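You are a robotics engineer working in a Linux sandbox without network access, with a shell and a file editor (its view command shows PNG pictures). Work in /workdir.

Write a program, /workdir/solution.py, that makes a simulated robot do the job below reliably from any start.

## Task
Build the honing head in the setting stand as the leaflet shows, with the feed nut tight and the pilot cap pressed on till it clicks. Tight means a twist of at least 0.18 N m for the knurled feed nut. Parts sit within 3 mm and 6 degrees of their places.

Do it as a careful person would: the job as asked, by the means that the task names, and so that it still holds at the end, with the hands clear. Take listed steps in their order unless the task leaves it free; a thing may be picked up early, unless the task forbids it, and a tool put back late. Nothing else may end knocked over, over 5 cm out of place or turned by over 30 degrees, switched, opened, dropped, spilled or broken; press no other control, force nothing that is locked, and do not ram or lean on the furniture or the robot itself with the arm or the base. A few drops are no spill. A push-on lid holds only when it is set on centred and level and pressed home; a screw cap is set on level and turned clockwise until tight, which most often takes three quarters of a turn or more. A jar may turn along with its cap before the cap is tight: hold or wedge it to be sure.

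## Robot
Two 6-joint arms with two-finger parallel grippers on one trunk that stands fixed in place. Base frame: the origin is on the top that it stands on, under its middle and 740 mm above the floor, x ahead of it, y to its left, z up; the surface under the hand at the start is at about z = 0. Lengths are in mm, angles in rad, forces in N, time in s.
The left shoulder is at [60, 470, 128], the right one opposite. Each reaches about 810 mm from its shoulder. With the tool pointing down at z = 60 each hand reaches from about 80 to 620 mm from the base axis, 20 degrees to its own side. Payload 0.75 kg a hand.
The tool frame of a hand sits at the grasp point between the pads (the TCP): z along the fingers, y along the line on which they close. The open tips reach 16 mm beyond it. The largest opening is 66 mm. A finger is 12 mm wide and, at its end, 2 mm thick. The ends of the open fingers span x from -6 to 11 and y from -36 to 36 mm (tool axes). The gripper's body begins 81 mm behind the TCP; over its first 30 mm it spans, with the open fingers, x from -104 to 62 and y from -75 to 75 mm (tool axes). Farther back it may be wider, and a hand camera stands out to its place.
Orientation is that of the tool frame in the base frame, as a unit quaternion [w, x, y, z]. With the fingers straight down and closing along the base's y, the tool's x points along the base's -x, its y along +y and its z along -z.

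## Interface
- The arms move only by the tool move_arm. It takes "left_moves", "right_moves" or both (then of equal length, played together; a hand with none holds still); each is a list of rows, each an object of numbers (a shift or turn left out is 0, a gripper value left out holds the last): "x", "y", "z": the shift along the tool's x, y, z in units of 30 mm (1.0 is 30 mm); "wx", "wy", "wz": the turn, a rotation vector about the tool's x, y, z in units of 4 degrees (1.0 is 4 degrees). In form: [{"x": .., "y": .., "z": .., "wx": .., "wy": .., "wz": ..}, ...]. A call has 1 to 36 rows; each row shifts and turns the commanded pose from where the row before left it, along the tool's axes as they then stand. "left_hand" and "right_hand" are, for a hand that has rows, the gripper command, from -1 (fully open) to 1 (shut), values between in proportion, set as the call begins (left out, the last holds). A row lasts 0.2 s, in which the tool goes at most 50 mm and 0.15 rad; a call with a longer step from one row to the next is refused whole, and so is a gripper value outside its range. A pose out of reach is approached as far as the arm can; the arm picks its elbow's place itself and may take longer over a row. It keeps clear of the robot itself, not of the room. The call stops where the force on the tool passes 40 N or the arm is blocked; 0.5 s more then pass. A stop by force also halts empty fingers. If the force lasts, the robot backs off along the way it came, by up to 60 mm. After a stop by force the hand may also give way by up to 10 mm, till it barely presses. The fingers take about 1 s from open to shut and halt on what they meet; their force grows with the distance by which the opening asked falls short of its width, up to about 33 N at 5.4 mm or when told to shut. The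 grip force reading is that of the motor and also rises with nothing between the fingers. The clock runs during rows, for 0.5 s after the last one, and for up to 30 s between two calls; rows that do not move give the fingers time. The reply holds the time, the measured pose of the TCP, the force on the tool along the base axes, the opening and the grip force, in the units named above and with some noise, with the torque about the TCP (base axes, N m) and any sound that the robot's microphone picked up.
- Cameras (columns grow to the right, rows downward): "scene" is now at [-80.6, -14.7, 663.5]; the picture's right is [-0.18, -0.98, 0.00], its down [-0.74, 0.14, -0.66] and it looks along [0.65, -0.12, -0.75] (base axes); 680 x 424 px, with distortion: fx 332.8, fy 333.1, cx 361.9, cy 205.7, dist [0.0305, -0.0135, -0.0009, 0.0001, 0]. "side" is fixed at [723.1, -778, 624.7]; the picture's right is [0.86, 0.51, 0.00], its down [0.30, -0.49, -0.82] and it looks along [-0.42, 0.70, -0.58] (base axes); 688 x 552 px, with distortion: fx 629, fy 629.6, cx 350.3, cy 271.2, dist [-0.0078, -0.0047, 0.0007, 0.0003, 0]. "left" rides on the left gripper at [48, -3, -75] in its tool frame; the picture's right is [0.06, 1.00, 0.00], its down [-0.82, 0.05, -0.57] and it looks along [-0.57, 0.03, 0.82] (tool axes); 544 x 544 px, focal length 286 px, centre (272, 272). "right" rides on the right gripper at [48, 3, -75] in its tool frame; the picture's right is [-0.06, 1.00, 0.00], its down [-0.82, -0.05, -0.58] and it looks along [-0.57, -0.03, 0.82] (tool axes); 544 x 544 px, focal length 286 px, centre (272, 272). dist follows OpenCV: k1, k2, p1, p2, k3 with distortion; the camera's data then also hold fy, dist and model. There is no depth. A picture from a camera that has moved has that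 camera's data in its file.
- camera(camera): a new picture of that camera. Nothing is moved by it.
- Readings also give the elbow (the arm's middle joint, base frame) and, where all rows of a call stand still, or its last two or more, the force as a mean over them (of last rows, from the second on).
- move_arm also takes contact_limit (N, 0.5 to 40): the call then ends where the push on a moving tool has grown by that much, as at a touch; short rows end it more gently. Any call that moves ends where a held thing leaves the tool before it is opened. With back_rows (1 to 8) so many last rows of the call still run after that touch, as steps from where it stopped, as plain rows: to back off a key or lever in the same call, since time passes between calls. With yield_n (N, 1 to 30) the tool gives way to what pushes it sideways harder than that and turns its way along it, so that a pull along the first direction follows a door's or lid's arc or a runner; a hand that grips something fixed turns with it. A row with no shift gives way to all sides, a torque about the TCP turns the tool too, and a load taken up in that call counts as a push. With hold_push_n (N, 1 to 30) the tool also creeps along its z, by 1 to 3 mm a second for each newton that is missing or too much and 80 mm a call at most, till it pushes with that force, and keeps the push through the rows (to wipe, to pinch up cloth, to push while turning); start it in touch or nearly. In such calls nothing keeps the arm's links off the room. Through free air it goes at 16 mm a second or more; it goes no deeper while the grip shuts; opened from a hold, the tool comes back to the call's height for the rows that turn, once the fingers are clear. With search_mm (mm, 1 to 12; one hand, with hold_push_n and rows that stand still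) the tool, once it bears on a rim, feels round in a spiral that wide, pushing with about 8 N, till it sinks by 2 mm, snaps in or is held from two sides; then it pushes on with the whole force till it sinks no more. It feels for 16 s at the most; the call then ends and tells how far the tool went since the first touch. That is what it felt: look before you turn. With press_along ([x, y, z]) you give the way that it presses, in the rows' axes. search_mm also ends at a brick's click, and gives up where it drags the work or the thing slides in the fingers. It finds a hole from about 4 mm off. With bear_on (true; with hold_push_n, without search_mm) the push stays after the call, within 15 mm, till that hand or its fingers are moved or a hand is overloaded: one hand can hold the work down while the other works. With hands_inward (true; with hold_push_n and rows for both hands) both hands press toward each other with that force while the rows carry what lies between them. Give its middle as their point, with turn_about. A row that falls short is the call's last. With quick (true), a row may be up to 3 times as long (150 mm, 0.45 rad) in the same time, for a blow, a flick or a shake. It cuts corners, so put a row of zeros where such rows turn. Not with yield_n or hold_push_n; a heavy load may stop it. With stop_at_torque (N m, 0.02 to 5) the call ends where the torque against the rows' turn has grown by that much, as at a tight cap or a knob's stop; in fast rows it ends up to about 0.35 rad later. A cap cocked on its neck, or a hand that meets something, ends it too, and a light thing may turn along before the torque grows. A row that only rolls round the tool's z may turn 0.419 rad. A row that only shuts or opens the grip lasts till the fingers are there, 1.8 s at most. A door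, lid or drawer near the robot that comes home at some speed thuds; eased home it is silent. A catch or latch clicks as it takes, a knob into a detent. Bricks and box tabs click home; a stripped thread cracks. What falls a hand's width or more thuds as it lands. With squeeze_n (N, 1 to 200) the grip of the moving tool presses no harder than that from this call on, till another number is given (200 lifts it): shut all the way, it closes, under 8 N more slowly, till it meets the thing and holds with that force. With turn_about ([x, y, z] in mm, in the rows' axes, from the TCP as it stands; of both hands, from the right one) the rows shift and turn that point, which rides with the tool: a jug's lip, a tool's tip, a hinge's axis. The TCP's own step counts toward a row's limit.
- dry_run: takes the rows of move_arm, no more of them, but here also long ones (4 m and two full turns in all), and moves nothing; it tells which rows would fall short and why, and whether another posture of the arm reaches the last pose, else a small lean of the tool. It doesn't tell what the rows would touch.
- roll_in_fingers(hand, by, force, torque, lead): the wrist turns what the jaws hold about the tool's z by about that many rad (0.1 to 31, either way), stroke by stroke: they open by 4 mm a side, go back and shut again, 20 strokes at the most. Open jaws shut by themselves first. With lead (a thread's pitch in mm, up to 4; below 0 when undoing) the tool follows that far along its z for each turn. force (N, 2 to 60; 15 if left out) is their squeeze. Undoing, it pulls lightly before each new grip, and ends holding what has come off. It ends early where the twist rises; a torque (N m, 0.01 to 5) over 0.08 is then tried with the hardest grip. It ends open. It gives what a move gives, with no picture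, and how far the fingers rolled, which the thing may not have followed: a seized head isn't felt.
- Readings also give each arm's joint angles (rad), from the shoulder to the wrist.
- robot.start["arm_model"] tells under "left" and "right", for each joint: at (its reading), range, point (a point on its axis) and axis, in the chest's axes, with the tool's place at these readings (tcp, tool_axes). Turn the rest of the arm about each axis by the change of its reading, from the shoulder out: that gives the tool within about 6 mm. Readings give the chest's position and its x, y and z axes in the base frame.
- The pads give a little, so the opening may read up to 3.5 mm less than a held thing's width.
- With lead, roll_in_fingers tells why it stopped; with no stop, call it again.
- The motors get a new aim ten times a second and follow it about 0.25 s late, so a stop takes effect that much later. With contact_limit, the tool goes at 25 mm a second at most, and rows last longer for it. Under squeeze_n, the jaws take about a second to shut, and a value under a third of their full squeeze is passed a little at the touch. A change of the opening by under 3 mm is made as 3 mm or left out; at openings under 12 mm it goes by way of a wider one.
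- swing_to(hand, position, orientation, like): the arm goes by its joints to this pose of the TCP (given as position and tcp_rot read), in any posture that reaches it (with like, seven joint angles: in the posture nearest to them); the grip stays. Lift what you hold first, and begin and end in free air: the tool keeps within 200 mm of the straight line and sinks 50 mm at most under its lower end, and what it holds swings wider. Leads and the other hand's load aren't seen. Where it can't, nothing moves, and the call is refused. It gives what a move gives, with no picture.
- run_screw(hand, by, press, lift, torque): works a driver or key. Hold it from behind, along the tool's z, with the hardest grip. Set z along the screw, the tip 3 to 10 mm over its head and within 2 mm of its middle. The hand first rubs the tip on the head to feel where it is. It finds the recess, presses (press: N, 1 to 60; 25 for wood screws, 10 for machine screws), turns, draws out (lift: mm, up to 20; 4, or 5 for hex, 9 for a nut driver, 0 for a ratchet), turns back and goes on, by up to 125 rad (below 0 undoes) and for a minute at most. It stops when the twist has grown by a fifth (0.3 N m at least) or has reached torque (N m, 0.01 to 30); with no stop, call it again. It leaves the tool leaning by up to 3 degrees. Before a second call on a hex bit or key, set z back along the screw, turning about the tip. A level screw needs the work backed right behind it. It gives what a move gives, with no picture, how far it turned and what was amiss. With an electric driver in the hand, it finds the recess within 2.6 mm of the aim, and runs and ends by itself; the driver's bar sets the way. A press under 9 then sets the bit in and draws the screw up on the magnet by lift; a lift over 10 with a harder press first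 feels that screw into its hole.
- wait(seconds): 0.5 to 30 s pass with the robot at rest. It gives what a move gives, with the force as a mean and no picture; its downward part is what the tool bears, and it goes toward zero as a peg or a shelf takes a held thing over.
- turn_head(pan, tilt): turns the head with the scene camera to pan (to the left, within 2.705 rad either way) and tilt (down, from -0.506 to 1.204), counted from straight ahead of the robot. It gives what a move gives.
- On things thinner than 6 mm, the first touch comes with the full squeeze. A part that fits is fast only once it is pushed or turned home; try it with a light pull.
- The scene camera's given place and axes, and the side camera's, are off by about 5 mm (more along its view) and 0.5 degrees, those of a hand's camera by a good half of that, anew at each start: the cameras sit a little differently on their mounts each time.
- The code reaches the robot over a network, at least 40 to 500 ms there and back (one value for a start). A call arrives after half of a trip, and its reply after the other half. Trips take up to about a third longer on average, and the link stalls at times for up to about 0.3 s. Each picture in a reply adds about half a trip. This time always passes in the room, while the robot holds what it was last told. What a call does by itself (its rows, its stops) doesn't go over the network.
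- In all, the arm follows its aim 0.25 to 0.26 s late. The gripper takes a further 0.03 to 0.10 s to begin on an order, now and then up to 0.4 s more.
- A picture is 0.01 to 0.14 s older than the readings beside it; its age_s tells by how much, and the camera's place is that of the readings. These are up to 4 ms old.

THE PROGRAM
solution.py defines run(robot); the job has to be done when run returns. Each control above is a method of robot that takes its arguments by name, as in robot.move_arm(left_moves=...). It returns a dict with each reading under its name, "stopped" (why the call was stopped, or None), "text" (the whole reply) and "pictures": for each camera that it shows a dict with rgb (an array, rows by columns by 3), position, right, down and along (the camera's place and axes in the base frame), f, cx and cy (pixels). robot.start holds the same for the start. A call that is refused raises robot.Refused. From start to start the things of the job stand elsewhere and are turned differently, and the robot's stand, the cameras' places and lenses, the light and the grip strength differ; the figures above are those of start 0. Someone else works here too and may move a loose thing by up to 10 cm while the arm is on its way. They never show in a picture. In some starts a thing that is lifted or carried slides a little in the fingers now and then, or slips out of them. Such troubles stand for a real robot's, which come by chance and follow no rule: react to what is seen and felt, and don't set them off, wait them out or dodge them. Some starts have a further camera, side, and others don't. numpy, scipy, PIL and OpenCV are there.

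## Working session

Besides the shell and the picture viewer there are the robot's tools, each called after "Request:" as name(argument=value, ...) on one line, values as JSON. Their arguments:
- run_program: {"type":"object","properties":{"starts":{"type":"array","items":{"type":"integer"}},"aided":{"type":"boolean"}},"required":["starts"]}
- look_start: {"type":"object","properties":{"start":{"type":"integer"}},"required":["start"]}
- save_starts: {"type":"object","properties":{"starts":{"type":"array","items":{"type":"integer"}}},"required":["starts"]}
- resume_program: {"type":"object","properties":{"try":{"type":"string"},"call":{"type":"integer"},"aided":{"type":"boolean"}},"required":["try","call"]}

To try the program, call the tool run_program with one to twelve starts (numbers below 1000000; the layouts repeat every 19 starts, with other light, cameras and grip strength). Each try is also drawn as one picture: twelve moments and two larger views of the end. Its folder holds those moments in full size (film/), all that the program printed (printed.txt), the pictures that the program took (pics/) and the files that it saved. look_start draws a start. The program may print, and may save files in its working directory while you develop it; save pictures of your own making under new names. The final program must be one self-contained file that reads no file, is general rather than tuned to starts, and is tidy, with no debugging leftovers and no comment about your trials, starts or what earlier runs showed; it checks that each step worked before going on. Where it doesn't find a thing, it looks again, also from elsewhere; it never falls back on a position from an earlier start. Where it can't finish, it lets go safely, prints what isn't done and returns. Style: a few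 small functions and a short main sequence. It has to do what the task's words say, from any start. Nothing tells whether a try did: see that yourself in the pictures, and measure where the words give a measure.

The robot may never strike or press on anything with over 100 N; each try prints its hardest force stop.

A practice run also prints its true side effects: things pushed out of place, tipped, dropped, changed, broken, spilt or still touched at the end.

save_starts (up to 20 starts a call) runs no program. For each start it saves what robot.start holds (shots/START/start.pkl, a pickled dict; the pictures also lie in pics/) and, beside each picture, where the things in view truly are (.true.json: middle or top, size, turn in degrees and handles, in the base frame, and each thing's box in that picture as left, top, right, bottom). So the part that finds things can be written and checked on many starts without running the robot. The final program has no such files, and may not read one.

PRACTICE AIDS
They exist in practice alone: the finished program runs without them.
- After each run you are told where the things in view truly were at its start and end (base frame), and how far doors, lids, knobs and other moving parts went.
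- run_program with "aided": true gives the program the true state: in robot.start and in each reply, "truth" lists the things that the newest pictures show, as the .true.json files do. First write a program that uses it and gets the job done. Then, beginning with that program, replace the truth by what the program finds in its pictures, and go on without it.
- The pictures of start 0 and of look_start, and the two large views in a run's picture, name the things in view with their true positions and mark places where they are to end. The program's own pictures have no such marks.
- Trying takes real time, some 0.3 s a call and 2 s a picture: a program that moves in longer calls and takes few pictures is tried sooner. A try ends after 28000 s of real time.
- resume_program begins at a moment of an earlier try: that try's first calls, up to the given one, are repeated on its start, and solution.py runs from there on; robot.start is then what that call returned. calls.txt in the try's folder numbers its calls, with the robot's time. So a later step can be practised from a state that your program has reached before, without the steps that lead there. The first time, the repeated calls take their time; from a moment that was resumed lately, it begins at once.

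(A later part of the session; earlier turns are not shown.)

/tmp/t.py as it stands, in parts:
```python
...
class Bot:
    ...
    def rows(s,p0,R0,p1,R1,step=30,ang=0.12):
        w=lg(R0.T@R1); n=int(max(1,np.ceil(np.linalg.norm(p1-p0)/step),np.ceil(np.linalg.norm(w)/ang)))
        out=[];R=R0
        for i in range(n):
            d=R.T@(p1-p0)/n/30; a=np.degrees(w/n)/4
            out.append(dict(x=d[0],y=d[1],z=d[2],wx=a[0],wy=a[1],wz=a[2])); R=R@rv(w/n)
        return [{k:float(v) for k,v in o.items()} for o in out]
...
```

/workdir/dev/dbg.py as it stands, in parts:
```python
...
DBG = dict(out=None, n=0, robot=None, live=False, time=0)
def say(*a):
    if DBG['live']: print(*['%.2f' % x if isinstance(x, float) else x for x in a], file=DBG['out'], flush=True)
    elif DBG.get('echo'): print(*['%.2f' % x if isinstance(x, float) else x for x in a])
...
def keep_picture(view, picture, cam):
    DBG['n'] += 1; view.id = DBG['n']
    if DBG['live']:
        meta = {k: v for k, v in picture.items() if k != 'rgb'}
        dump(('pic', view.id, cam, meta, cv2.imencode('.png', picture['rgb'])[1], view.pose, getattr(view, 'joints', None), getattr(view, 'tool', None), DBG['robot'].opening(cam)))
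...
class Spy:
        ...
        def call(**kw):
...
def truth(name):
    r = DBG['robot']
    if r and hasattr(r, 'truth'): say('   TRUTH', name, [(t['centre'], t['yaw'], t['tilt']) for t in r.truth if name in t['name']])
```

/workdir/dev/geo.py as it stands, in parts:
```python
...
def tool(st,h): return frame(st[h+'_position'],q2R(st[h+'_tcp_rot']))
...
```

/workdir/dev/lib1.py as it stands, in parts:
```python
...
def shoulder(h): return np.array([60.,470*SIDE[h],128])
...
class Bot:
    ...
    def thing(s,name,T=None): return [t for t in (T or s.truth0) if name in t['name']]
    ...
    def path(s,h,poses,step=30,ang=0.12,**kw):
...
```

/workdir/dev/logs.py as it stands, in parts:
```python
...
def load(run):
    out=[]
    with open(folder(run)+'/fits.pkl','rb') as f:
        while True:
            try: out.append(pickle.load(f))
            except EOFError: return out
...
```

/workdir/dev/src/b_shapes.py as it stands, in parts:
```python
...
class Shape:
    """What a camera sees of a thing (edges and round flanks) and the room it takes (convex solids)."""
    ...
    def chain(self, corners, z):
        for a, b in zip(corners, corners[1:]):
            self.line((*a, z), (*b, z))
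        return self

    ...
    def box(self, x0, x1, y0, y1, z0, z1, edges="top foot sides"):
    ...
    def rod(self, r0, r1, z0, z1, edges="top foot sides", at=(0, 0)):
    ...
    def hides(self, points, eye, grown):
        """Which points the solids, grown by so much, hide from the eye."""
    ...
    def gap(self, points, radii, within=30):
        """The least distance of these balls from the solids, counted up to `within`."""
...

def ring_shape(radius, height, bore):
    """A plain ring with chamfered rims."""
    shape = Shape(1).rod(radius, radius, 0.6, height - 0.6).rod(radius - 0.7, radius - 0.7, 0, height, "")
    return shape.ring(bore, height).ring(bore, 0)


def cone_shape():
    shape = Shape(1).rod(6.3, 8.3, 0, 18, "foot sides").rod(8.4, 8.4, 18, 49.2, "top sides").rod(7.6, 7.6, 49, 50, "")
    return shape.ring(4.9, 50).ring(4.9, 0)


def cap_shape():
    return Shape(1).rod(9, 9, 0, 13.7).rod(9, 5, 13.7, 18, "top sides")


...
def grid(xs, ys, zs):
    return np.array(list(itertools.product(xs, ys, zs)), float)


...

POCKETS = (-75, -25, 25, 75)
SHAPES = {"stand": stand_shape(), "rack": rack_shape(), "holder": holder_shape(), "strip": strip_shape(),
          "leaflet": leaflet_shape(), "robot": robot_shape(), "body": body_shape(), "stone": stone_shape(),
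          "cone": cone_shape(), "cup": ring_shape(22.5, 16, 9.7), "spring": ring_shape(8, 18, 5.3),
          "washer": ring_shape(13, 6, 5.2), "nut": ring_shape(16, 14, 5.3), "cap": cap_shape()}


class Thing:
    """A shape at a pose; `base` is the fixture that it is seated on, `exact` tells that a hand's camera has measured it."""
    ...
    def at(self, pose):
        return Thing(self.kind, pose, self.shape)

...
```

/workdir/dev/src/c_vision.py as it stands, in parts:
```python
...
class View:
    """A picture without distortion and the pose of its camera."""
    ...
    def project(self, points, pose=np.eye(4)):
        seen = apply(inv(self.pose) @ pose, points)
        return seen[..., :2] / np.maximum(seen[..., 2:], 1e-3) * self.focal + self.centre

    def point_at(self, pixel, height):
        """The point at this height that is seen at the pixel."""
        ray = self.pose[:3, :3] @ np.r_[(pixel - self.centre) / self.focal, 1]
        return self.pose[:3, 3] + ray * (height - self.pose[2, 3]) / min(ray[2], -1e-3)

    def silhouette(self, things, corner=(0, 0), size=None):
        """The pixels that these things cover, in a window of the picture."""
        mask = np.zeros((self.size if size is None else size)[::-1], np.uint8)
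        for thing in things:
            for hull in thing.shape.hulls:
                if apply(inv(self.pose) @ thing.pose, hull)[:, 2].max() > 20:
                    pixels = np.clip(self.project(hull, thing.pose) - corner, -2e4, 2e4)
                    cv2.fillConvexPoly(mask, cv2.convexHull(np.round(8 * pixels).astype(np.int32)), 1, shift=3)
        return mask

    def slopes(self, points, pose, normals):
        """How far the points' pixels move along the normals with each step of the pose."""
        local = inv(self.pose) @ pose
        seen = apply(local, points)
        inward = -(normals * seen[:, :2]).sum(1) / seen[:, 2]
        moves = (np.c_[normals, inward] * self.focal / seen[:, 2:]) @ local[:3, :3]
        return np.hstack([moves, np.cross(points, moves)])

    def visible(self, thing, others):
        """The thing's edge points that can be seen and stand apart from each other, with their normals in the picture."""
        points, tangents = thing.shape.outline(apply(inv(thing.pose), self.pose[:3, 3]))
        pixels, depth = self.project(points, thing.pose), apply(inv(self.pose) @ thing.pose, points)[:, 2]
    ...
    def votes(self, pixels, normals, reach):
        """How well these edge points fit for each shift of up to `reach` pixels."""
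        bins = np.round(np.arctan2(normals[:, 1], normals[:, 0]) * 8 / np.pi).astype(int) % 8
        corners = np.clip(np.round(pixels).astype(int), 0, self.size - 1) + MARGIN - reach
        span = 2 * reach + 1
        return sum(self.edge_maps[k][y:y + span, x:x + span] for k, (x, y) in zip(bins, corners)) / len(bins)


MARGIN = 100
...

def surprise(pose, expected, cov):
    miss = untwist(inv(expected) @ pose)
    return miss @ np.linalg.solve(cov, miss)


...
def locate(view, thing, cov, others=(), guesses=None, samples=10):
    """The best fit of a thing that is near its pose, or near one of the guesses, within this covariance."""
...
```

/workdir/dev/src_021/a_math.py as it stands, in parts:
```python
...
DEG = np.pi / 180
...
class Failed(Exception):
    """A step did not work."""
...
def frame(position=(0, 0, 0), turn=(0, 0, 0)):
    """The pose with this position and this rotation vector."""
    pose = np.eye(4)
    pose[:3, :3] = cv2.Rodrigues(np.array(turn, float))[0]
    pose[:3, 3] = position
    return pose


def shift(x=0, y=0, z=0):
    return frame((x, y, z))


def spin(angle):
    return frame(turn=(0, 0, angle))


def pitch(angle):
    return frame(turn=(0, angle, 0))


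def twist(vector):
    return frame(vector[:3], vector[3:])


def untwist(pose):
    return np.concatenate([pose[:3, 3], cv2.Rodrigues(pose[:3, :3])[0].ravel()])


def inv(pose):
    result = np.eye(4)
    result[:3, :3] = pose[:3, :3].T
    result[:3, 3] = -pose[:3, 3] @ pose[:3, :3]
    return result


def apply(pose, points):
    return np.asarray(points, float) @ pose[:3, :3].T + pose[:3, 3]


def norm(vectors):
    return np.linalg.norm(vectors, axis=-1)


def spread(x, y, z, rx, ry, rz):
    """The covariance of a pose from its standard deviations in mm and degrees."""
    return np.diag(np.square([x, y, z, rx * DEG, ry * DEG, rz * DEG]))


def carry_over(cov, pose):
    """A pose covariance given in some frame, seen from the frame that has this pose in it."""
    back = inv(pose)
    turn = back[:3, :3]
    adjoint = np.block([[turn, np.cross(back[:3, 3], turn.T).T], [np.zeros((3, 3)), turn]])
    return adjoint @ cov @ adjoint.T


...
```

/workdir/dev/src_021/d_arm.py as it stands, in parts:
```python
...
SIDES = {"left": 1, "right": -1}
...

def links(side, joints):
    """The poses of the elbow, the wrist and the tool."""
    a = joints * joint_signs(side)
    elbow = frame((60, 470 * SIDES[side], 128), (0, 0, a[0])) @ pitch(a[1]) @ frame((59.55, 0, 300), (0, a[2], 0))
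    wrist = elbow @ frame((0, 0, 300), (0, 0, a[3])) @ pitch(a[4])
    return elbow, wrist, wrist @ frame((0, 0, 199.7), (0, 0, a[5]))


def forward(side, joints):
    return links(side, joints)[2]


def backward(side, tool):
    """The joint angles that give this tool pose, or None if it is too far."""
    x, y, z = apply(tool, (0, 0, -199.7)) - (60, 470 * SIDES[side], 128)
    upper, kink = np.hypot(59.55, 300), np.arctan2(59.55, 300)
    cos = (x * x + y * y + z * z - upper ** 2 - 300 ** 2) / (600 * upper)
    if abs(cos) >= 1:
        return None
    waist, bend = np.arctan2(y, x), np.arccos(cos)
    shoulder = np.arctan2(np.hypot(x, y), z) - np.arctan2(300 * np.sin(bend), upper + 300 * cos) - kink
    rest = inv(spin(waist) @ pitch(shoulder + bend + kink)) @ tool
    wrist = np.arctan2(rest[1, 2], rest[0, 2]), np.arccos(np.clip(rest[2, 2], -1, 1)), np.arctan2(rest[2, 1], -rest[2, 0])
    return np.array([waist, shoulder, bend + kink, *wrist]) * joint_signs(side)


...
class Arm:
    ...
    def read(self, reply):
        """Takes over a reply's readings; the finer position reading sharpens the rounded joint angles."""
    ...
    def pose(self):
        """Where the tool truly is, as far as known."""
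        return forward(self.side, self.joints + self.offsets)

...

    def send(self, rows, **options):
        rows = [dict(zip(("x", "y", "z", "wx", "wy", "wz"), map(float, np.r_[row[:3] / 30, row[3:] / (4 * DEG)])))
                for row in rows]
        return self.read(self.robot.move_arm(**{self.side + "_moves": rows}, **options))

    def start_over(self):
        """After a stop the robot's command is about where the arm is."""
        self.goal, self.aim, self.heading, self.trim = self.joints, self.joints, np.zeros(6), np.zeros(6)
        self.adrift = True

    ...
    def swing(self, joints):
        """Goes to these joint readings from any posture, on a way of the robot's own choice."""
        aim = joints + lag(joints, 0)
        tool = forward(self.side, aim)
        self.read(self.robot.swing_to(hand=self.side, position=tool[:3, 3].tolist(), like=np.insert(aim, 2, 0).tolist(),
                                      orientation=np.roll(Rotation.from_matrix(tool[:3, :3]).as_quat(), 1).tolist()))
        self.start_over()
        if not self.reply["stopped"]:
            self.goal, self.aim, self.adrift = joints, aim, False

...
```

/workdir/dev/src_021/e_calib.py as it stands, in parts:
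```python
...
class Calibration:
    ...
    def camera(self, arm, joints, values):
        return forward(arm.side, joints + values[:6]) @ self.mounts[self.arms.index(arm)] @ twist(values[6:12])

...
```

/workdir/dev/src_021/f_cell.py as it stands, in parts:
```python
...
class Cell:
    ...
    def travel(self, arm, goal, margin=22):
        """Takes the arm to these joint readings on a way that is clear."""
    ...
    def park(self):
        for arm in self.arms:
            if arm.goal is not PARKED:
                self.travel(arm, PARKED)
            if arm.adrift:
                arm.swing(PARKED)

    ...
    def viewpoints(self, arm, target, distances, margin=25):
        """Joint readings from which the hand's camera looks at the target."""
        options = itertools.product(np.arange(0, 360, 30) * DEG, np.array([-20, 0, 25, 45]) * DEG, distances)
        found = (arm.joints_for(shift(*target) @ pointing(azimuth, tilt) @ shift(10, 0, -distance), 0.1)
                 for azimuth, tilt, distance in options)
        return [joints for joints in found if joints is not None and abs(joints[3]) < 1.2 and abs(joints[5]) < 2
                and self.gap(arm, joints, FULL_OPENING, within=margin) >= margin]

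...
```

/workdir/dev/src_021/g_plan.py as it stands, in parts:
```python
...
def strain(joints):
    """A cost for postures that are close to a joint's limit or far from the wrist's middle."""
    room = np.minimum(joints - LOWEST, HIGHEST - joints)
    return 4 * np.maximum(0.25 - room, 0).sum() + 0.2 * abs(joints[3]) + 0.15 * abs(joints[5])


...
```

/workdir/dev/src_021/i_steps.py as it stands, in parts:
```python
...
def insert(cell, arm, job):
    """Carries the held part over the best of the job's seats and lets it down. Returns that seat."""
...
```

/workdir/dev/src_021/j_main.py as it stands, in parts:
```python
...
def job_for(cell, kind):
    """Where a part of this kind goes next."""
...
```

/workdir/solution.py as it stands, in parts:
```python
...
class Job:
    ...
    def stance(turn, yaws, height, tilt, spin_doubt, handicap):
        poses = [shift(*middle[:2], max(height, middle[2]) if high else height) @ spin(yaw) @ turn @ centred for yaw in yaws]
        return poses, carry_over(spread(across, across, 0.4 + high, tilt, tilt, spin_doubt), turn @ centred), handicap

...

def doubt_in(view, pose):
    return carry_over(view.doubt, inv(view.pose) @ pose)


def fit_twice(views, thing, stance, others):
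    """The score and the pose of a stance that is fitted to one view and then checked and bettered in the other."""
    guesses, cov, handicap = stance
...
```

```bash
cd /workdir/dev; cp -r src src_023; python3 - <<'E'
import re
def sub(path, a, b, count=1):
    s=open(path).read()
    assert a in s, (path, a)
    open(path,'w').write(s.replace(a,b,count))
# shapes
sub('src/b_shapes.py','''def ring_shape(radius, height, bore):
    """A plain ring with chamfered rims."""
    shape = Shape(1).rod(radius, radius, 0.6, height - 0.6).rod(radius - 0.7, radius - 0.7, 0, height, "")
    return shape.ring(bore, height).ring(bore, 0)
''','''def ring_shape(radius, height, rim, bore):
    """A ring whose rounded upper rim and bore each show at a (radius, height)."""
    shape = Shape(1).rod(radius, rim[0], 0.5, rim[1]).rod(bore[0] - 1, bore[0] - 1, 0, height, "")
    return shape.ring(*bore).ring(bore[0], height - bore[1])
''')
sub('src/b_shapes.py','''          "cone": cone_shape(), "cup": ring_shape(22.5, 16, 9.7), "spring": ring_shape(8, 18, 5.3),
          "washer": ring_shape(13, 6, 5.2), "nut": ring_shape(16, 14, 5.3), "cap": cap_shape()}
''','''          "cone": cone_shape(), "cup": ring_shape(22.5, 16, (22.5, 14.8), (9.7, 16)),
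          "spring": ring_shape(8, 18, (7.9, 16.9), (5.5, 17.6)), "washer": ring_shape(12.8, 6, (13, 5.4), (4.5, 5.6)),
          "nut": ring_shape(15.9, 14, (15.5, 13.8), (5.3, 14)), "cap": cap_shape()}
FIXTURES = ("stand", "rack", "strip", "holder")
ROUND = ("cone", "cup", "spring", "washer", "nut", "cap")
SYMMETRY = {"body": 90, "stone": 360, **dict.fromkeys(FIXTURES, 180), **dict.fromkeys(ROUND, 15)}
LYING = {"stone": [(0, 5.8), (76, 4.9), (180, 5.65), (284, 4.9)],
         **{kind: [(roll, radius) for roll in range(0, 360, 15)]
            for kind, radius in (("body", 21), ("cone", 8.4), ("spring", 8), ("cap", 9))}}


def resting(kind, yaw=0, tilt=0, roll=0, height=None):
    """The pose of a thing that is turned like this (in degrees), with its middle so high over the origin."""
    middle = SHAPES[kind].middle
    turn = spin(yaw * DEG) @ pitch(-tilt * DEG) @ spin(roll * DEG)
    return shift(z=middle[2] if height is None else height) @ turn @ shift(*-middle)


def upright_poses(kind):
    return [resting(kind, yaw) for yaw in range(-180, 180, 15) if -SYMMETRY[kind] <= 2 * yaw < SYMMETRY[kind]]


def lying_poses(kind):
    return [resting(kind, yaw, 90, roll, height) for roll, height in LYING.get(kind, ()) if roll < SYMMETRY[kind]
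            for yaw in range(0, 360, 15)]


def leaning_poses(kind):
    """Poses in which one edge of a thing lies on something higher than what bears the other."""
    rolls = range(0, SYMMETRY[kind], 30 if kind == "body" else 90)
    poses = [resting(kind, yaw, tilt, roll, 0) for tilt in ((25, 50, 72, 108) if kind in LYING else (15, 35))
             for roll in rolls for yaw in range(0, 360, 20)]
    return [shift(z=-apply(pose, SHAPES[kind].corners)[:, 2].min()) @ pose for pose in poses]
''')
sub('src/c_vision.py','''        for thing in things:
            for hull in thing.shape.hulls:
                if apply(inv(self.pose) @ thing.pose, hull)[:, 2].max() > 20:
                    pixels = np.clip(self.project(hull, thing.pose) - corner, -2e4, 2e4)
                    cv2.fillConvexPoly(mask, cv2.convexHull(np.round(8 * pixels).astype(np.int32)), 1, shift=3)
        return mask
''','''        for thing in things:
            for hull in thing.shape.hulls:
                seen = apply(inv(self.pose) @ thing.pose, hull)
                front, behind = seen[seen[:, 2] > 15, None], seen[seen[:, 2] <= 15]
                cuts = front + (behind - front) * (front[..., 2:] - 15) / (front[..., 2:] - behind[:, 2:])
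                if len(front):
                    pixels = self.project(np.vstack([front[:, 0], cuts.reshape(-1, 3)]), self.pose) - corner
                    cv2.fillConvexPoly(mask, cv2.convexHull(np.round(8 * pixels).astype(np.int32)), 1, shift=3)
        return mask

    def shows(self, point, margin=20):
        pixel = self.project(point)
        return (pixel > margin).all() and (pixel < self.size - margin).all()

    def scale_at(self, point):
        """Pixels to the mm at this point."""
        return self.focal / norm(point - self.pose[:3, 3])
''')
E
cat > src/h0_colour.py <<'E'


# ---------------------------------------------------------------- spotting things by their colours

HUES = {"stand": (180, 25, 0.1), "spring": (121, 25, 0.15), "washer": (-73, 8, 0.15), "cone": (-56, 9, 0.15),
        "cap": (-33, 11, 0.35), "stone": (-27, 15, 0.1)}
TABLE = Thing("table", np.eye(4), Shape(1).box(-70, 660, -600, 600, -1, 0, ""))


def ramp(values, low, high):
    return np.clip((values - low) / (high - low), 0, 1)


def evidence_for(view, kind, others):
    """How much each pixel looks like a thing of this kind (0 to 1), apart from what the other things explain."""
    on_table = view.silhouette([TABLE])
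    bare = on_table * (1 - cv2.dilate(view.silhouette(others + view.blockers), np.ones((3, 3))))
    logs = np.log(cv2.GaussianBlur(np.maximum(view.image, 0), (0, 0), 0.6) + 4)
    table = logs[::4, ::4][bare[::4, ::4] > 0]
    if len(table) < 10:
        return np.zeros(bare.shape, np.float32)
    red, green, blue = cv2.split(logs - np.median(table[table[:, 1] >= np.percentile(table[:, 1], 90) - 0.5], 0))
    tint = red - green + 0.03 + 1j * (blue - green - 0.06)
    unexplained = on_table * (1 - view.silhouette([thing for thing in others + view.blockers if thing.kind not in FIXTURES]))
    neutral = ramp(np.abs(tint), 0.35, 0.2)
    black = neutral * ramp(green, -0.6, -1.1) * bare
    if kind not in HUES:
        return black if kind == "cup" else bare * neutral * np.clip(ramp(blue - red, 0.04, 0.17) + ramp(green, -0.2, -0.6), 0, 1)
    hue, width, least = HUES[kind]
    coloured = np.exp(-0.5 * (np.angle(tint * np.exp(-1j * hue * DEG)) / (width * DEG)) ** 2) * ramp(np.abs(tint), least, 2 * least)
    return np.maximum(coloured * unexplained, black if kind == "stone" else 0).astype(np.float32)


def contrast(view, thing, evidence, within, edges=1.5):
    """Slides the thing by up to `within` mm to where it suits the evidence and the edges best. Returns the score and the thing."""
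    scale = view.scale_at(thing.middle)
    if not view.shows(thing.middle, 0):
        return 0, thing
    corners, reach, rim = view.project(thing.shape.corners, thing.pose), min(round(within * scale), MARGIN), round(1 + 4 * scale)
    corner = np.floor(corners.min(0)) - rim
    size = np.clip(corners.max(0) + rim + 2 - corner, 1, 700).astype(int)
    inside = view.silhouette([thing], corner, size).astype(np.float32)
    ring = cv2.dilate(inside, np.ones((2 * rim + 1,) * 2)) - inside
    window = cv2.warpAffine(evidence, np.c_[np.eye(2), reach - corner], size + 2 * reach)
    scores = cv2.matchTemplate(window, inside / max(inside.sum(), 1) - ring / max(ring.sum(), 1), cv2.TM_CCORR)
    points, normals = view.visible(thing, [])
    if len(points) > 12:
        step = len(points) // 100 + 1
        scores += edges * view.votes(view.project(points[::step], thing.pose), normals[::step], reach)
    _, score, _, offset = cv2.minMaxLoc(scores)
    middle = view.point_at(view.project(thing.middle) + offset - reach, thing.middle[2])
    return score, thing.at(shift(*middle - thing.middle) @ thing.pose)


def set_at(view, pixel, thing):
    """The thing, slid sideways to where its middle is seen at the pixel."""
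    return thing.at(shift(*view.point_at(pixel, thing.middle[2]) - thing.middle) @ thing.pose)


def spot(view, kind, evidence, count=6):
    """Where on the table things of this kind may be, as (score, thing), the likeliest first."""
    width = np.prod(np.ptp(SHAPES[kind].corners, axis=0)[:2]) ** 0.5 / 3
    blur = width * view.scale_at(view.point_at(view.centre, 0))
    blobs = cv2.GaussianBlur(evidence, (0, 0), blur) - cv2.GaussianBlur(evidence, (0, 0), 2.5 * blur)
    peaks = np.argwhere((blobs > 0.02) & (blobs == cv2.dilate(blobs, np.ones((int(3 * blur) | 1,) * 2))))[:, ::-1]
    things = [Thing(kind, pose) for pose in upright_poses(kind) + lying_poses(kind)[:24]]
    found = [max((contrast(view, set_at(view, pixel, thing), evidence, 2 * width + 5) for thing in things), key=first)
             for pixel in sorted(peaks, key=lambda pixel: -blobs[pixel[1], pixel[0]])[:count]]
    return sorted(found, key=first, reverse=True)
E
python3 - <<'E'
s=open('/workdir/dev/src/a_math.py').read()
s=s.replace('''def spread(x''','''def first(items):
    return items[0]


def spread(x''')
open('/workdir/dev/src/a_math.py','w').write(s)
E
grep -n "first" src/*.py | grep -v "key=first"
```

```text
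src/a_math.py:70:def first(items):
src/d_arm.py:112:        for first in range(0, len(rows), 36):
src/d_arm.py:113:            if self.send(rows[first:first + 36])["stopped"]:
src/h0_colour.py:61:    """Where on the table things of this kind may be, as (score, thing), the likeliest first."""
src/h_find.py:62:    first = locate(views[0], thing, cov, others, guesses, samples=4 if len(guesses) > 1 else 10)
src/h_find.py:63:    cov = np.linalg.inv(np.linalg.inv(cov) + first.info)
src/h_find.py:64:    second = locate(views[1], thing.at(first.pose), cov + sum(doubt_in(view, first.pose) for view in views), others)
src/h_find.py:65:    return (first.score + second.score) / 2 - handicap, second.pose, handicap
```

```bash
cd /workdir/dev; cat > src/h_find.py <<'E'


# ---------------------------------------------------------------- measuring how a part rests

LEAST_SCORE = {"body": 0.3, "stone": 0.35, "cone": 0.28, "cup": 0.3, "spring": 0.2, "washer": 0.28, "nut": 0.22, "cap": 0.3}
CONVINCING = 0.75


class Stance:
    """A guess at how a part rests, with its doubt (sideways, height, tilt, yaw, roll) and a handicap for rarer ways."""

    def __init__(self, thing, doubt, handicap=0.0, job=None, seat=None):
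        self.thing, self.cov, self.handicap, self.job, self.seat = thing, doubt_about(thing, *doubt), handicap, job, seat

    def fit(self, views, evidences, others):
        """Fits the guess to one view after the other and rates it."""
        thing, cov, edges, colours = self.thing, self.cov, [], []
        for view, evidence in zip(views, evidences):
            doubt = doubt_in(view, thing.pose)
            fit = locate(view, thing, cov + doubt, others, samples=8)
            edges.append(fit.score)
            colours.append(contrast(view, thing.at(fit.pose), evidence, 0, 0)[0])
            gain = cov @ np.linalg.inv(cov + doubt)
            thing = thing.at(thing.pose @ twist(gain @ untwist(inv(thing.pose) @ fit.pose)))
            cov = cov - gain @ (cov + doubt - np.linalg.inv(np.linalg.inv(cov + doubt) + fit.info)) @ gain.T
        self.thing, self.seen = thing, np.mean(edges) > LEAST_SCORE[thing.kind] and np.mean(colours) > 0.1
        self.score = np.mean(edges) + 0.3 * np.mean(colours) - self.handicap
        self.detail = np.r_[edges, colours]  #DBG
        if not self.job:
            self.score -= 0.04 * np.clip(abs(rest_gap(thing, others)) - 1, 0, 6)
        return self

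    @property
    def seated(self):
        return self.job and self.thing.pose[2, 3] < self.seat[2, 3] + 3 and self.thing.pose[2, 2] > np.cos(6 * DEG)


def doubt_about(thing, sideways, height, tilt, yaw, roll):
    """The covariance of a thing's pose from doubts about its middle, in mm and degrees."""
    cov = carry_over(spread(sideways, sideways, height, tilt, tilt, yaw), shift(*-thing.middle) @ thing.pose)
    return cov + spread(0, 0, 0, 0, 0, 0 if thing.kind in ROUND else roll)


def rest_gap(thing, others):
    """How far the thing floats over everything else, or sinks into it."""
    points = apply(thing.pose, thing.shape.points)
    return min([points[:, 2].min()] + [other.shape.gap(apply(inv(other.pose), points), np.zeros(len(points)))
                                       for other in others if other.exact])


def tops_near(cell, point, reach):
    """The heights of the table and of the fixtures' flat tops near the point."""
    return {0} | {hull[:, 2].max() for kind in FIXTURES for hull in SHAPES[kind].hulls if np.ptp(hull, axis=0)[:2].min() > 14
                  and (np.abs(apply(inv(cell.things[kind].pose), point) - hull.mean(0)) - np.ptp(hull, axis=0) / 2)[:2].max() < reach}


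def seat_stances(part, job, seats):
    """The part sitting in one of these seats of the job, or stuck on its way down to it."""
    for seat in (job.anchor.pose @ seat for seat in seats):
        lean = 1.5 if part.kind == "stone" else 0.05
        yield Stance(part.at(seat), (0.7, 0.3, lean, 0.01, 2.5), 0, job, seat)
        for height in np.arange(7, job.stuck, 12):
            yield Stance(part.at(shift(z=height) @ seat), (1.5, 4, 8 if part.kind in ROUND else 2, 0.01, 2.5), 0.07, job, seat)


def free_stances(cell, part, views, evidences):
    """The part standing, lying or leaning near where it is thought to be: the likeliest guesses for each in turn."""
    tops, pixel = tops_near(cell, part.middle, 25 + part.shape.middle[2] / 2), views[0].project(part.middle)
    for poses, doubt, handicap in ((upright_poses, (2.5, 0.2, 0.05, 0.01, 6), 0), (lying_poses, (3, 0.2, 0.5, 7, 6), 0.04),
                                   (leaning_poses, (4, 4, 9, 9, 12), 0.08))[:2 + (len(tops) > 1)]:
        guesses = (set_at(views[0], pixel, part.at(shift(z=top) @ pose)) for top in tops for pose in poses(part.kind))
        slid = [contrast(views[0], guess, evidences[0], 32) for guess in guesses]
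        rated = [(score + contrast(views[1], thing, evidences[1], 5)[0], thing) for score, thing in slid]
        yield [Stance(thing, doubt, handicap) for _, thing in sorted(rated, key=first, reverse=True)[:4]]


def measure(cell, part, views, seated, freely=True):
    """Takes over the stance that suits the views best: one of the seated ones, or a free one. Tells whether any does."""
    others, fitted = cell.others(part), []
    evidences = [evidence_for(view, part.kind, others) for view in views]
    for stances in itertools.chain([seated], free_stances(cell, part, views, evidences) if freely else []):
        fitted += [stance for stance in stances if stance.fit(views, evidences, others).seen]
        say_stances(part, stances)  #DBG
        if any(stance.score > CONVINCING for stance in fitted):
            break
    if fitted:
        best = max(fitted, key=lambda stance: stance.score)
        part.pose, part.exact = best.thing.pose, True
        part.base = (best.job.anchor.base or best.job.anchor) if best.seated else None
        say("measured", part.kind, float(best.score), part.middle, part.pose[:3, 2], part.base and part.base.kind); truth(part.kind)  #DBG
    return bool(fitted)


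def seen_share(cell, thing, eye):
    """How much of the thing nothing else hides from the eye."""
    points = apply(thing.pose, (thing.shape.corners + thing.shape.middle)[::3] / 2)
    hidden = [other.shape.hides(apply(inv(other.pose), points), apply(inv(other.pose), eye), 0) for other in cell.others(thing)]
    return 1 - np.any(hidden, 0).mean()


def look_at(cell, thing, earlier=(), distance=95):
    """A view of the thing from above, from a direction unlike those of the earlier views."""
    def cost(option):
        arm, joints = option
        eye = (forward(arm.side, joints + arm.offsets) @ arm.mount)[:3, 3]
        ray, *old_rays = ((each - thing.middle) / norm(each - thing.middle) for each in [eye] + [view.pose[:3, 3] for view in earlier])
        effort = strain(joints) + 0.3 * np.abs(joints - arm.joints).max() + norm(thing.middle - shoulder(arm.side)) / 600
        return (effort + norm(eye - thing.middle) / 150 + 6 * sum(max(0.55 - norm(ray - old), 0) for old in old_rays)
                + 2 * abs(ray[2] - 0.85) - 4 * seen_share(cell, thing, eye) + cell.whim())

    distances = distance + 0.75 * thing.shape.middle[2] + np.array([0, 40, 90])
    options = [(arm, joints) for arm in cell.arms for joints in cell.viewpoints(arm, thing.middle, distances)]
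    if options:
        arm, joints = min(options, key=cost)
        cell.travel(arm, joints, 28)
        return cell.survey_with(arm)
    return None


def examine(cell, part):
    """Measures from two sides how and where the part rests, and its neighbours too. Tells whether it is there."""
    def seated(thing):
        jobs = [job for job in (job_for(cell, thing), pockets_for(cell, thing)) if job]
        return [stance for job in jobs for stance in seat_stances(thing, job, job.seats[:None if thing.kind == "stone" else 1])
                if norm((stance.thing.middle - thing.middle)[:2]) < 30]

    views = [look_at(cell, part)]
    views.append(views[0] and look_at(cell, part, views))
    if not all(views) or not measure(cell, part, views, seated(part)):
        return False
    for thing in cell.others(part):
        if thing.kind in LEAST_SCORE and not thing.exact and norm((thing.middle - part.middle)[:2]) < 125:
            measure(cell, thing, views, seated(thing) if thing.kind == "stone" else [])
    return True


# ---------------------------------------------------------------- searching the table

HEAD_TURNS = ((-0.1, 0.97), (-0.5, 1.15), (0.3, 1.1))
NOWHERE = shift(x=-5000)
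LOOSE = ("cap", "spring", "cone", "washer", "cup", "body", "nut")


def head_view(cell, pan, tilt):
    """A picture from the head's camera with the arms out of the way, set right by the stand once that is known."""
    cell.park()
    cell.robot.turn_head(pan=pan, tilt=tilt)
    picture = cell.robot.camera(camera="scene")["pictures"]["scene"]
    view, stand = View(picture), cell.things.get("stand")
    keep_picture(view, picture, "scene")  #DBG
    if stand and stand.exact:
        fit = locate(view, stand, 2 * doubt_in(view, stand.pose), cell.others(stand))
        if fit.score > 0.3:
            view.pose = stand.pose @ inv(fit.pose) @ view.pose
    return view


def find_fixtures(cell, view):
    """Starts the list of things anew with the leaflet, the fixtures and the stones in the rack's pockets."""
    things = cell.things = {"robot": cell.things["robot"]}
    guesses = [shift(*place) for place in grid(range(400, 721, 80), range(-300, 301, 150), [0])]
    fit = locate(view, Thing("leaflet", guesses[0]), spread(35, 70, 1, 0.3, 0.3, 7), cell.others(), guesses, samples=6)
    if fit.score < 0.3:
        raise Failed("the leaflet is not in sight")
    things["leaflet"] = Thing("leaflet", level(fit.pose))
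    for kind in FIXTURES:
        found = spot(view, kind, evidence_for(view, kind, cell.others()))
        if not found:
            raise Failed("the %s is not in sight" % kind)
        thing = found[0][1]
        things[kind] = thing.at(level(locate(view, thing, spread(4, 4, 0.1, 0.1, 0.1, 5), cell.others()).pose))
        for y in POCKETS if kind == "rack" else ():
            stone = things["stone %d" % y] = Thing("stone", things[kind].pose @ shift(0, y, POCKET_FLOOR))
            stone.base = things[kind]
    things.update({kind: Thing(kind, NOWHERE) for kind in LOOSE})


def survey(cell, view):
    """Notes where the view shows the loose things, unless it agrees with what is known."""
    leaflet = cell.things["leaflet"]
    fit = locate(view, leaflet, spread(30, 30, 1, 0.3, 0.3, 5), cell.others(leaflet))
    if fit.score > 0.4:
        leaflet.pose = level(fit.pose)
    for part in cell.others():
        if part.kind in LEAST_SCORE and not part.base and seen_share(cell, part, view.pose[:3, 3]) > 0.6:
            evidence = evidence_for(view, part.kind, cell.others(part))
            for score, thing in spot(view, part.kind, evidence)[:1]:
                if score > max(contrast(view, part, evidence, 8)[0] + 0.2, 0.5) and norm(thing.middle - part.middle) > 25 * part.exact:
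                    part.pose, part.exact = thing.pose, False
                    say("spotted", part.kind, float(score), part.middle); truth(part.kind)  #DBG


def overviews(cell, near):
    """Views of the table from the head, then of one patch after the other from a hand, the nearest first."""
    for turn in HEAD_TURNS:
        yield head_view(cell, *turn)
    for patch in sorted(grid((90, 270, 450), range(-480, 400, 170), [0]), key=lambda patch: norm(patch - near)):
        yield look_at(cell, Thing("cup", shift(*patch)), distance=190)


def leads(cell, part):
    """Poses at which the part may be: where it was last seen, then whatever looks like it in the overviews."""
    tried = [part.middle]
    if part.pose is not NOWHERE:
        yield part.pose
    for view in filter(None, overviews(cell, tried[0])):
        for score, thing in spot(view, part.kind, evidence_for(view, part.kind, cell.others(part)))[:3]:
            if score > 0.6 and norm(np.array(tried) - thing.middle).min() > 25:
                tried.append(thing.middle)
                yield thing.pose


def find(cell, part):
    """Looks for the part until a hand's camera has measured it. The hands stay high while the tall body may be anywhere."""
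    cell.floor = 160 * (part.kind == "body")
    if not part.base:
        survey(cell, head_view(cell, *HEAD_TURNS[0]))
    for pose in leads(cell, part):
        part.pose, part.exact = pose, False
        if examine(cell, part):
            cell.floor = 0
            return
        part.base = None
    part.pose = NOWHERE
    raise Failed("it is nowhere to be seen")
E
python3 - <<'E'
def sub(path, a, b, count=1):
    s=open(path).read()
    assert a in s, (path, a)
    open(path,'w').write(s.replace(a,b,count))
sub('src/a_math.py','''def norm(vectors)''','''def level(pose):
    """The pose, stood upright on the table."""
    return shift(*pose[:2, 3]) @ spin(np.arctan2(pose[1, 0], pose[0, 0]))


def norm(vectors)''')
sub('src/b_shapes.py','POCKETS = (-75, -25, 25, 75)\n','POCKETS, POCKET_FLOOR = (-75, -25, 25, 75), 6\n')
sub('src/c_vision.py','''def surprise(''','''def doubt_in(view, pose):
    """How the doubt in the camera's place shows in the pose of something that it sees."""
    return carry_over(view.doubt, inv(view.pose) @ pose)


def surprise(''')
sub('src/d_arm.py','''def links(side, joints):''','''def shoulder(side):
    return np.array([60, 470 * SIDES[side], 128])


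def links(side, joints):''')
sub('src/d_arm.py','frame((60, 470 * SIDES[side], 128), (0, 0, a[0]))','frame(shoulder(side), (0, 0, a[0]))')
sub('src/d_arm.py','apply(tool, (0, 0, -199.7)) - (60, 470 * SIDES[side], 128)','apply(tool, (0, 0, -199.7)) - shoulder(side)')
sub('src/d_arm.py','''    shoulder = np.arctan2(np.hypot''','''    lean = np.arctan2(np.hypot''')
sub('src/d_arm.py','pitch(shoulder + bend + kink)','pitch(lean + bend + kink)')
sub('src/d_arm.py','[waist, shoulder, bend + kink, *wrist]','[waist, lean, bend + kink, *wrist]')
sub('src/d_arm.py','''        return self.read(self.robot.move_arm(**{self.side + "_moves": rows}, **options))
''','''        return self.call(self.robot.move_arm, **{self.side + "_moves": rows}, **options)
''')
sub('src/d_arm.py','''    def send(self, rows, **options):''','''    def call(self, control, **arguments):
        try:
            return self.read(control(**arguments))
        except self.robot.Refused as refusal:
            self.start_over()
            raise Failed(str(refusal)) from None

    def send(self, rows, **options):''')
sub('src/d_arm.py','''        for first in range(0, len(rows), 36):
            if self.send(rows[first:first + 36])["stopped"]:
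                self.start_over()
                raise Failed(self.reply["stopped"])
''','''        for start in range(0, len(rows), 36):
            if self.send(rows[start:start + 36])["stopped"]:
                self.start_over()
                raise Failed(self.reply["stopped"])
            if "out of reach" in self.reply["text"] or start + 36 >= len(rows) and np.abs(self.joints - self.goal).max() > 0.3:
                self.swing(self.joints)
                raise Failed("the %s arm did not get where it was sent" % self.side)
''')
sub('src/d_arm.py','''        self.read(self.robot.swing_to(hand=self.side, position=tool[:3, 3].tolist(), like=np.insert(aim, 2, 0).tolist(),
                                      orientation=np.roll(Rotation.from_matrix(tool[:3, :3]).as_quat(), 1).tolist()))
''','''        self.call(self.robot.swing_to, hand=self.side, position=tool[:3, 3].tolist(), like=np.insert(aim, 2, 0).tolist(),
                  orientation=np.roll(Rotation.from_matrix(tool[:3, :3]).as_quat(), 1).tolist())
''')
E
grep -h "out of reach" ../runs/022_*/log.txt | cut -c1-420 | head -8; python3 - <<'E'
import sys; sys.path.insert(0,'/workdir/dev')
import build
src=''.join(open('/workdir/dev/src_023/'+f).read() for f in ('a_math.py','b_shapes.py','c_vision.py','d_arm.py'))
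exec(src); import pickle
np.set_printoptions(precision=1,suppress=True)
P=np.array([0.15, -0.45, 1.7, 0, 1.75, 0.15]); print(forward('left',P)[:3,3])
for n in range(19):
    st=pickle.load(open(f'/workdir/shots/{n}/start.pkl','rb')); o=[]
    for s in SIDES:
        j=np.delete(st[s+'_joint angles'],2); z=[forward(s,q)[2,3] for q in np.linspace(j,P,12)]
        o+=[np.array(st[s+'_position']).round(),round(min(z))]
    print(n,*o)
E
```

```text
   >> 192 move_arm right hand out of reach, approached as far as the arm can: row 2 (row 2: the arm would meet the robot's body; short by 5.0 mm and 0.0 rad)
   >> 274 move_arm right hand out of reach, approached as far as the arm can: row 20 (row 20: the arm can't take that pose from this posture; short by 13.0 mm and 0.035 rad)
   >> 276 move_arm right hand out of reach, approached as far as the arm can: row 1 (row 1: the arm can't take that pose from this posture; short by 29.0 mm and 0.122 rad)
   >> 280 move_arm right hand out of reach, approached as far as the arm can: row 1 (row 1: joint 5 at its end (1 is at the shoulder); short by 48.0 mm and 0.07 rad)
   >> 305 move_arm right hand out of reach, approached as far as the arm can: row 14 (row 14: the arm would meet the robot's body; short by 4.0 mm and 0.035 rad)
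   >> 307 move_arm right hand out of reach, approached as far as the arm can: row 1 (row 1: the arm would meet the robot's body; short by 18.0 mm and 0.105 rad)
   >> 308 move_arm right hand out of reach, approached as far as the arm can: row 1 (row 1: the arm would meet the robot's body; short by 16.0 mm and 0.105 rad)
   >> 309 move_arm right hand out of reach, approached as far as the arm can: row 1 (row 1: the arm would meet the robot's body; short by 20.0 mm and 0.105 rad)
[293.4 434.7 320.9]
0 [342.  86. 222.] 221 [ 323. -144.  264.] 264
1 [397. 469. 277.] 276 [ 324. -416.  283.] 283
2 [349.  45. 221.] 221 [ 347. -232.  223.] 223
3 [394. 469. 202.] 202 [ 343. -453.  313.] 313
4 [338. 105. 248.] 248 [ 395. -469.  241.] 241
5 [342.  87. 221.] 221 [ 348. -230.  223.] 223
6 [288.  -1. 220.] 220 [ 385. -363.  264.] 264
7 [341.  91. 255.] 255 [ 314. -161.  223.] 223
8 [338.  99. 221.] 222 [ 351. -302.  282.] 283
9 [286.  21. 220.] 221 [ 272. -226.  321.] 321
10 [351.  32. 226.] 226 [ 359. -213.  223.] 223
11 [350.  41. 220.] 221 [ 345. -299.  294.] 294
12 [289.  -7. 210.] 210 [ 304. -351.  318.] 318
13 [349.  44. 221.] 220 [ 342. -240.  223.] 223
14 [344.  78. 221.] 221 [ 339. -244.  224.] 224
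15 [287.  16. 221.] 220 [ 307. -286.  343.] 321
16 [343.  81. 221.] 222 [ 334. -252.  280.] 281
17 [395. 471. 202.] 202 [ 263. -327.  353.] 321
18 [286.  42. 268.] 268 [ 286. -307.  320.] 320
```

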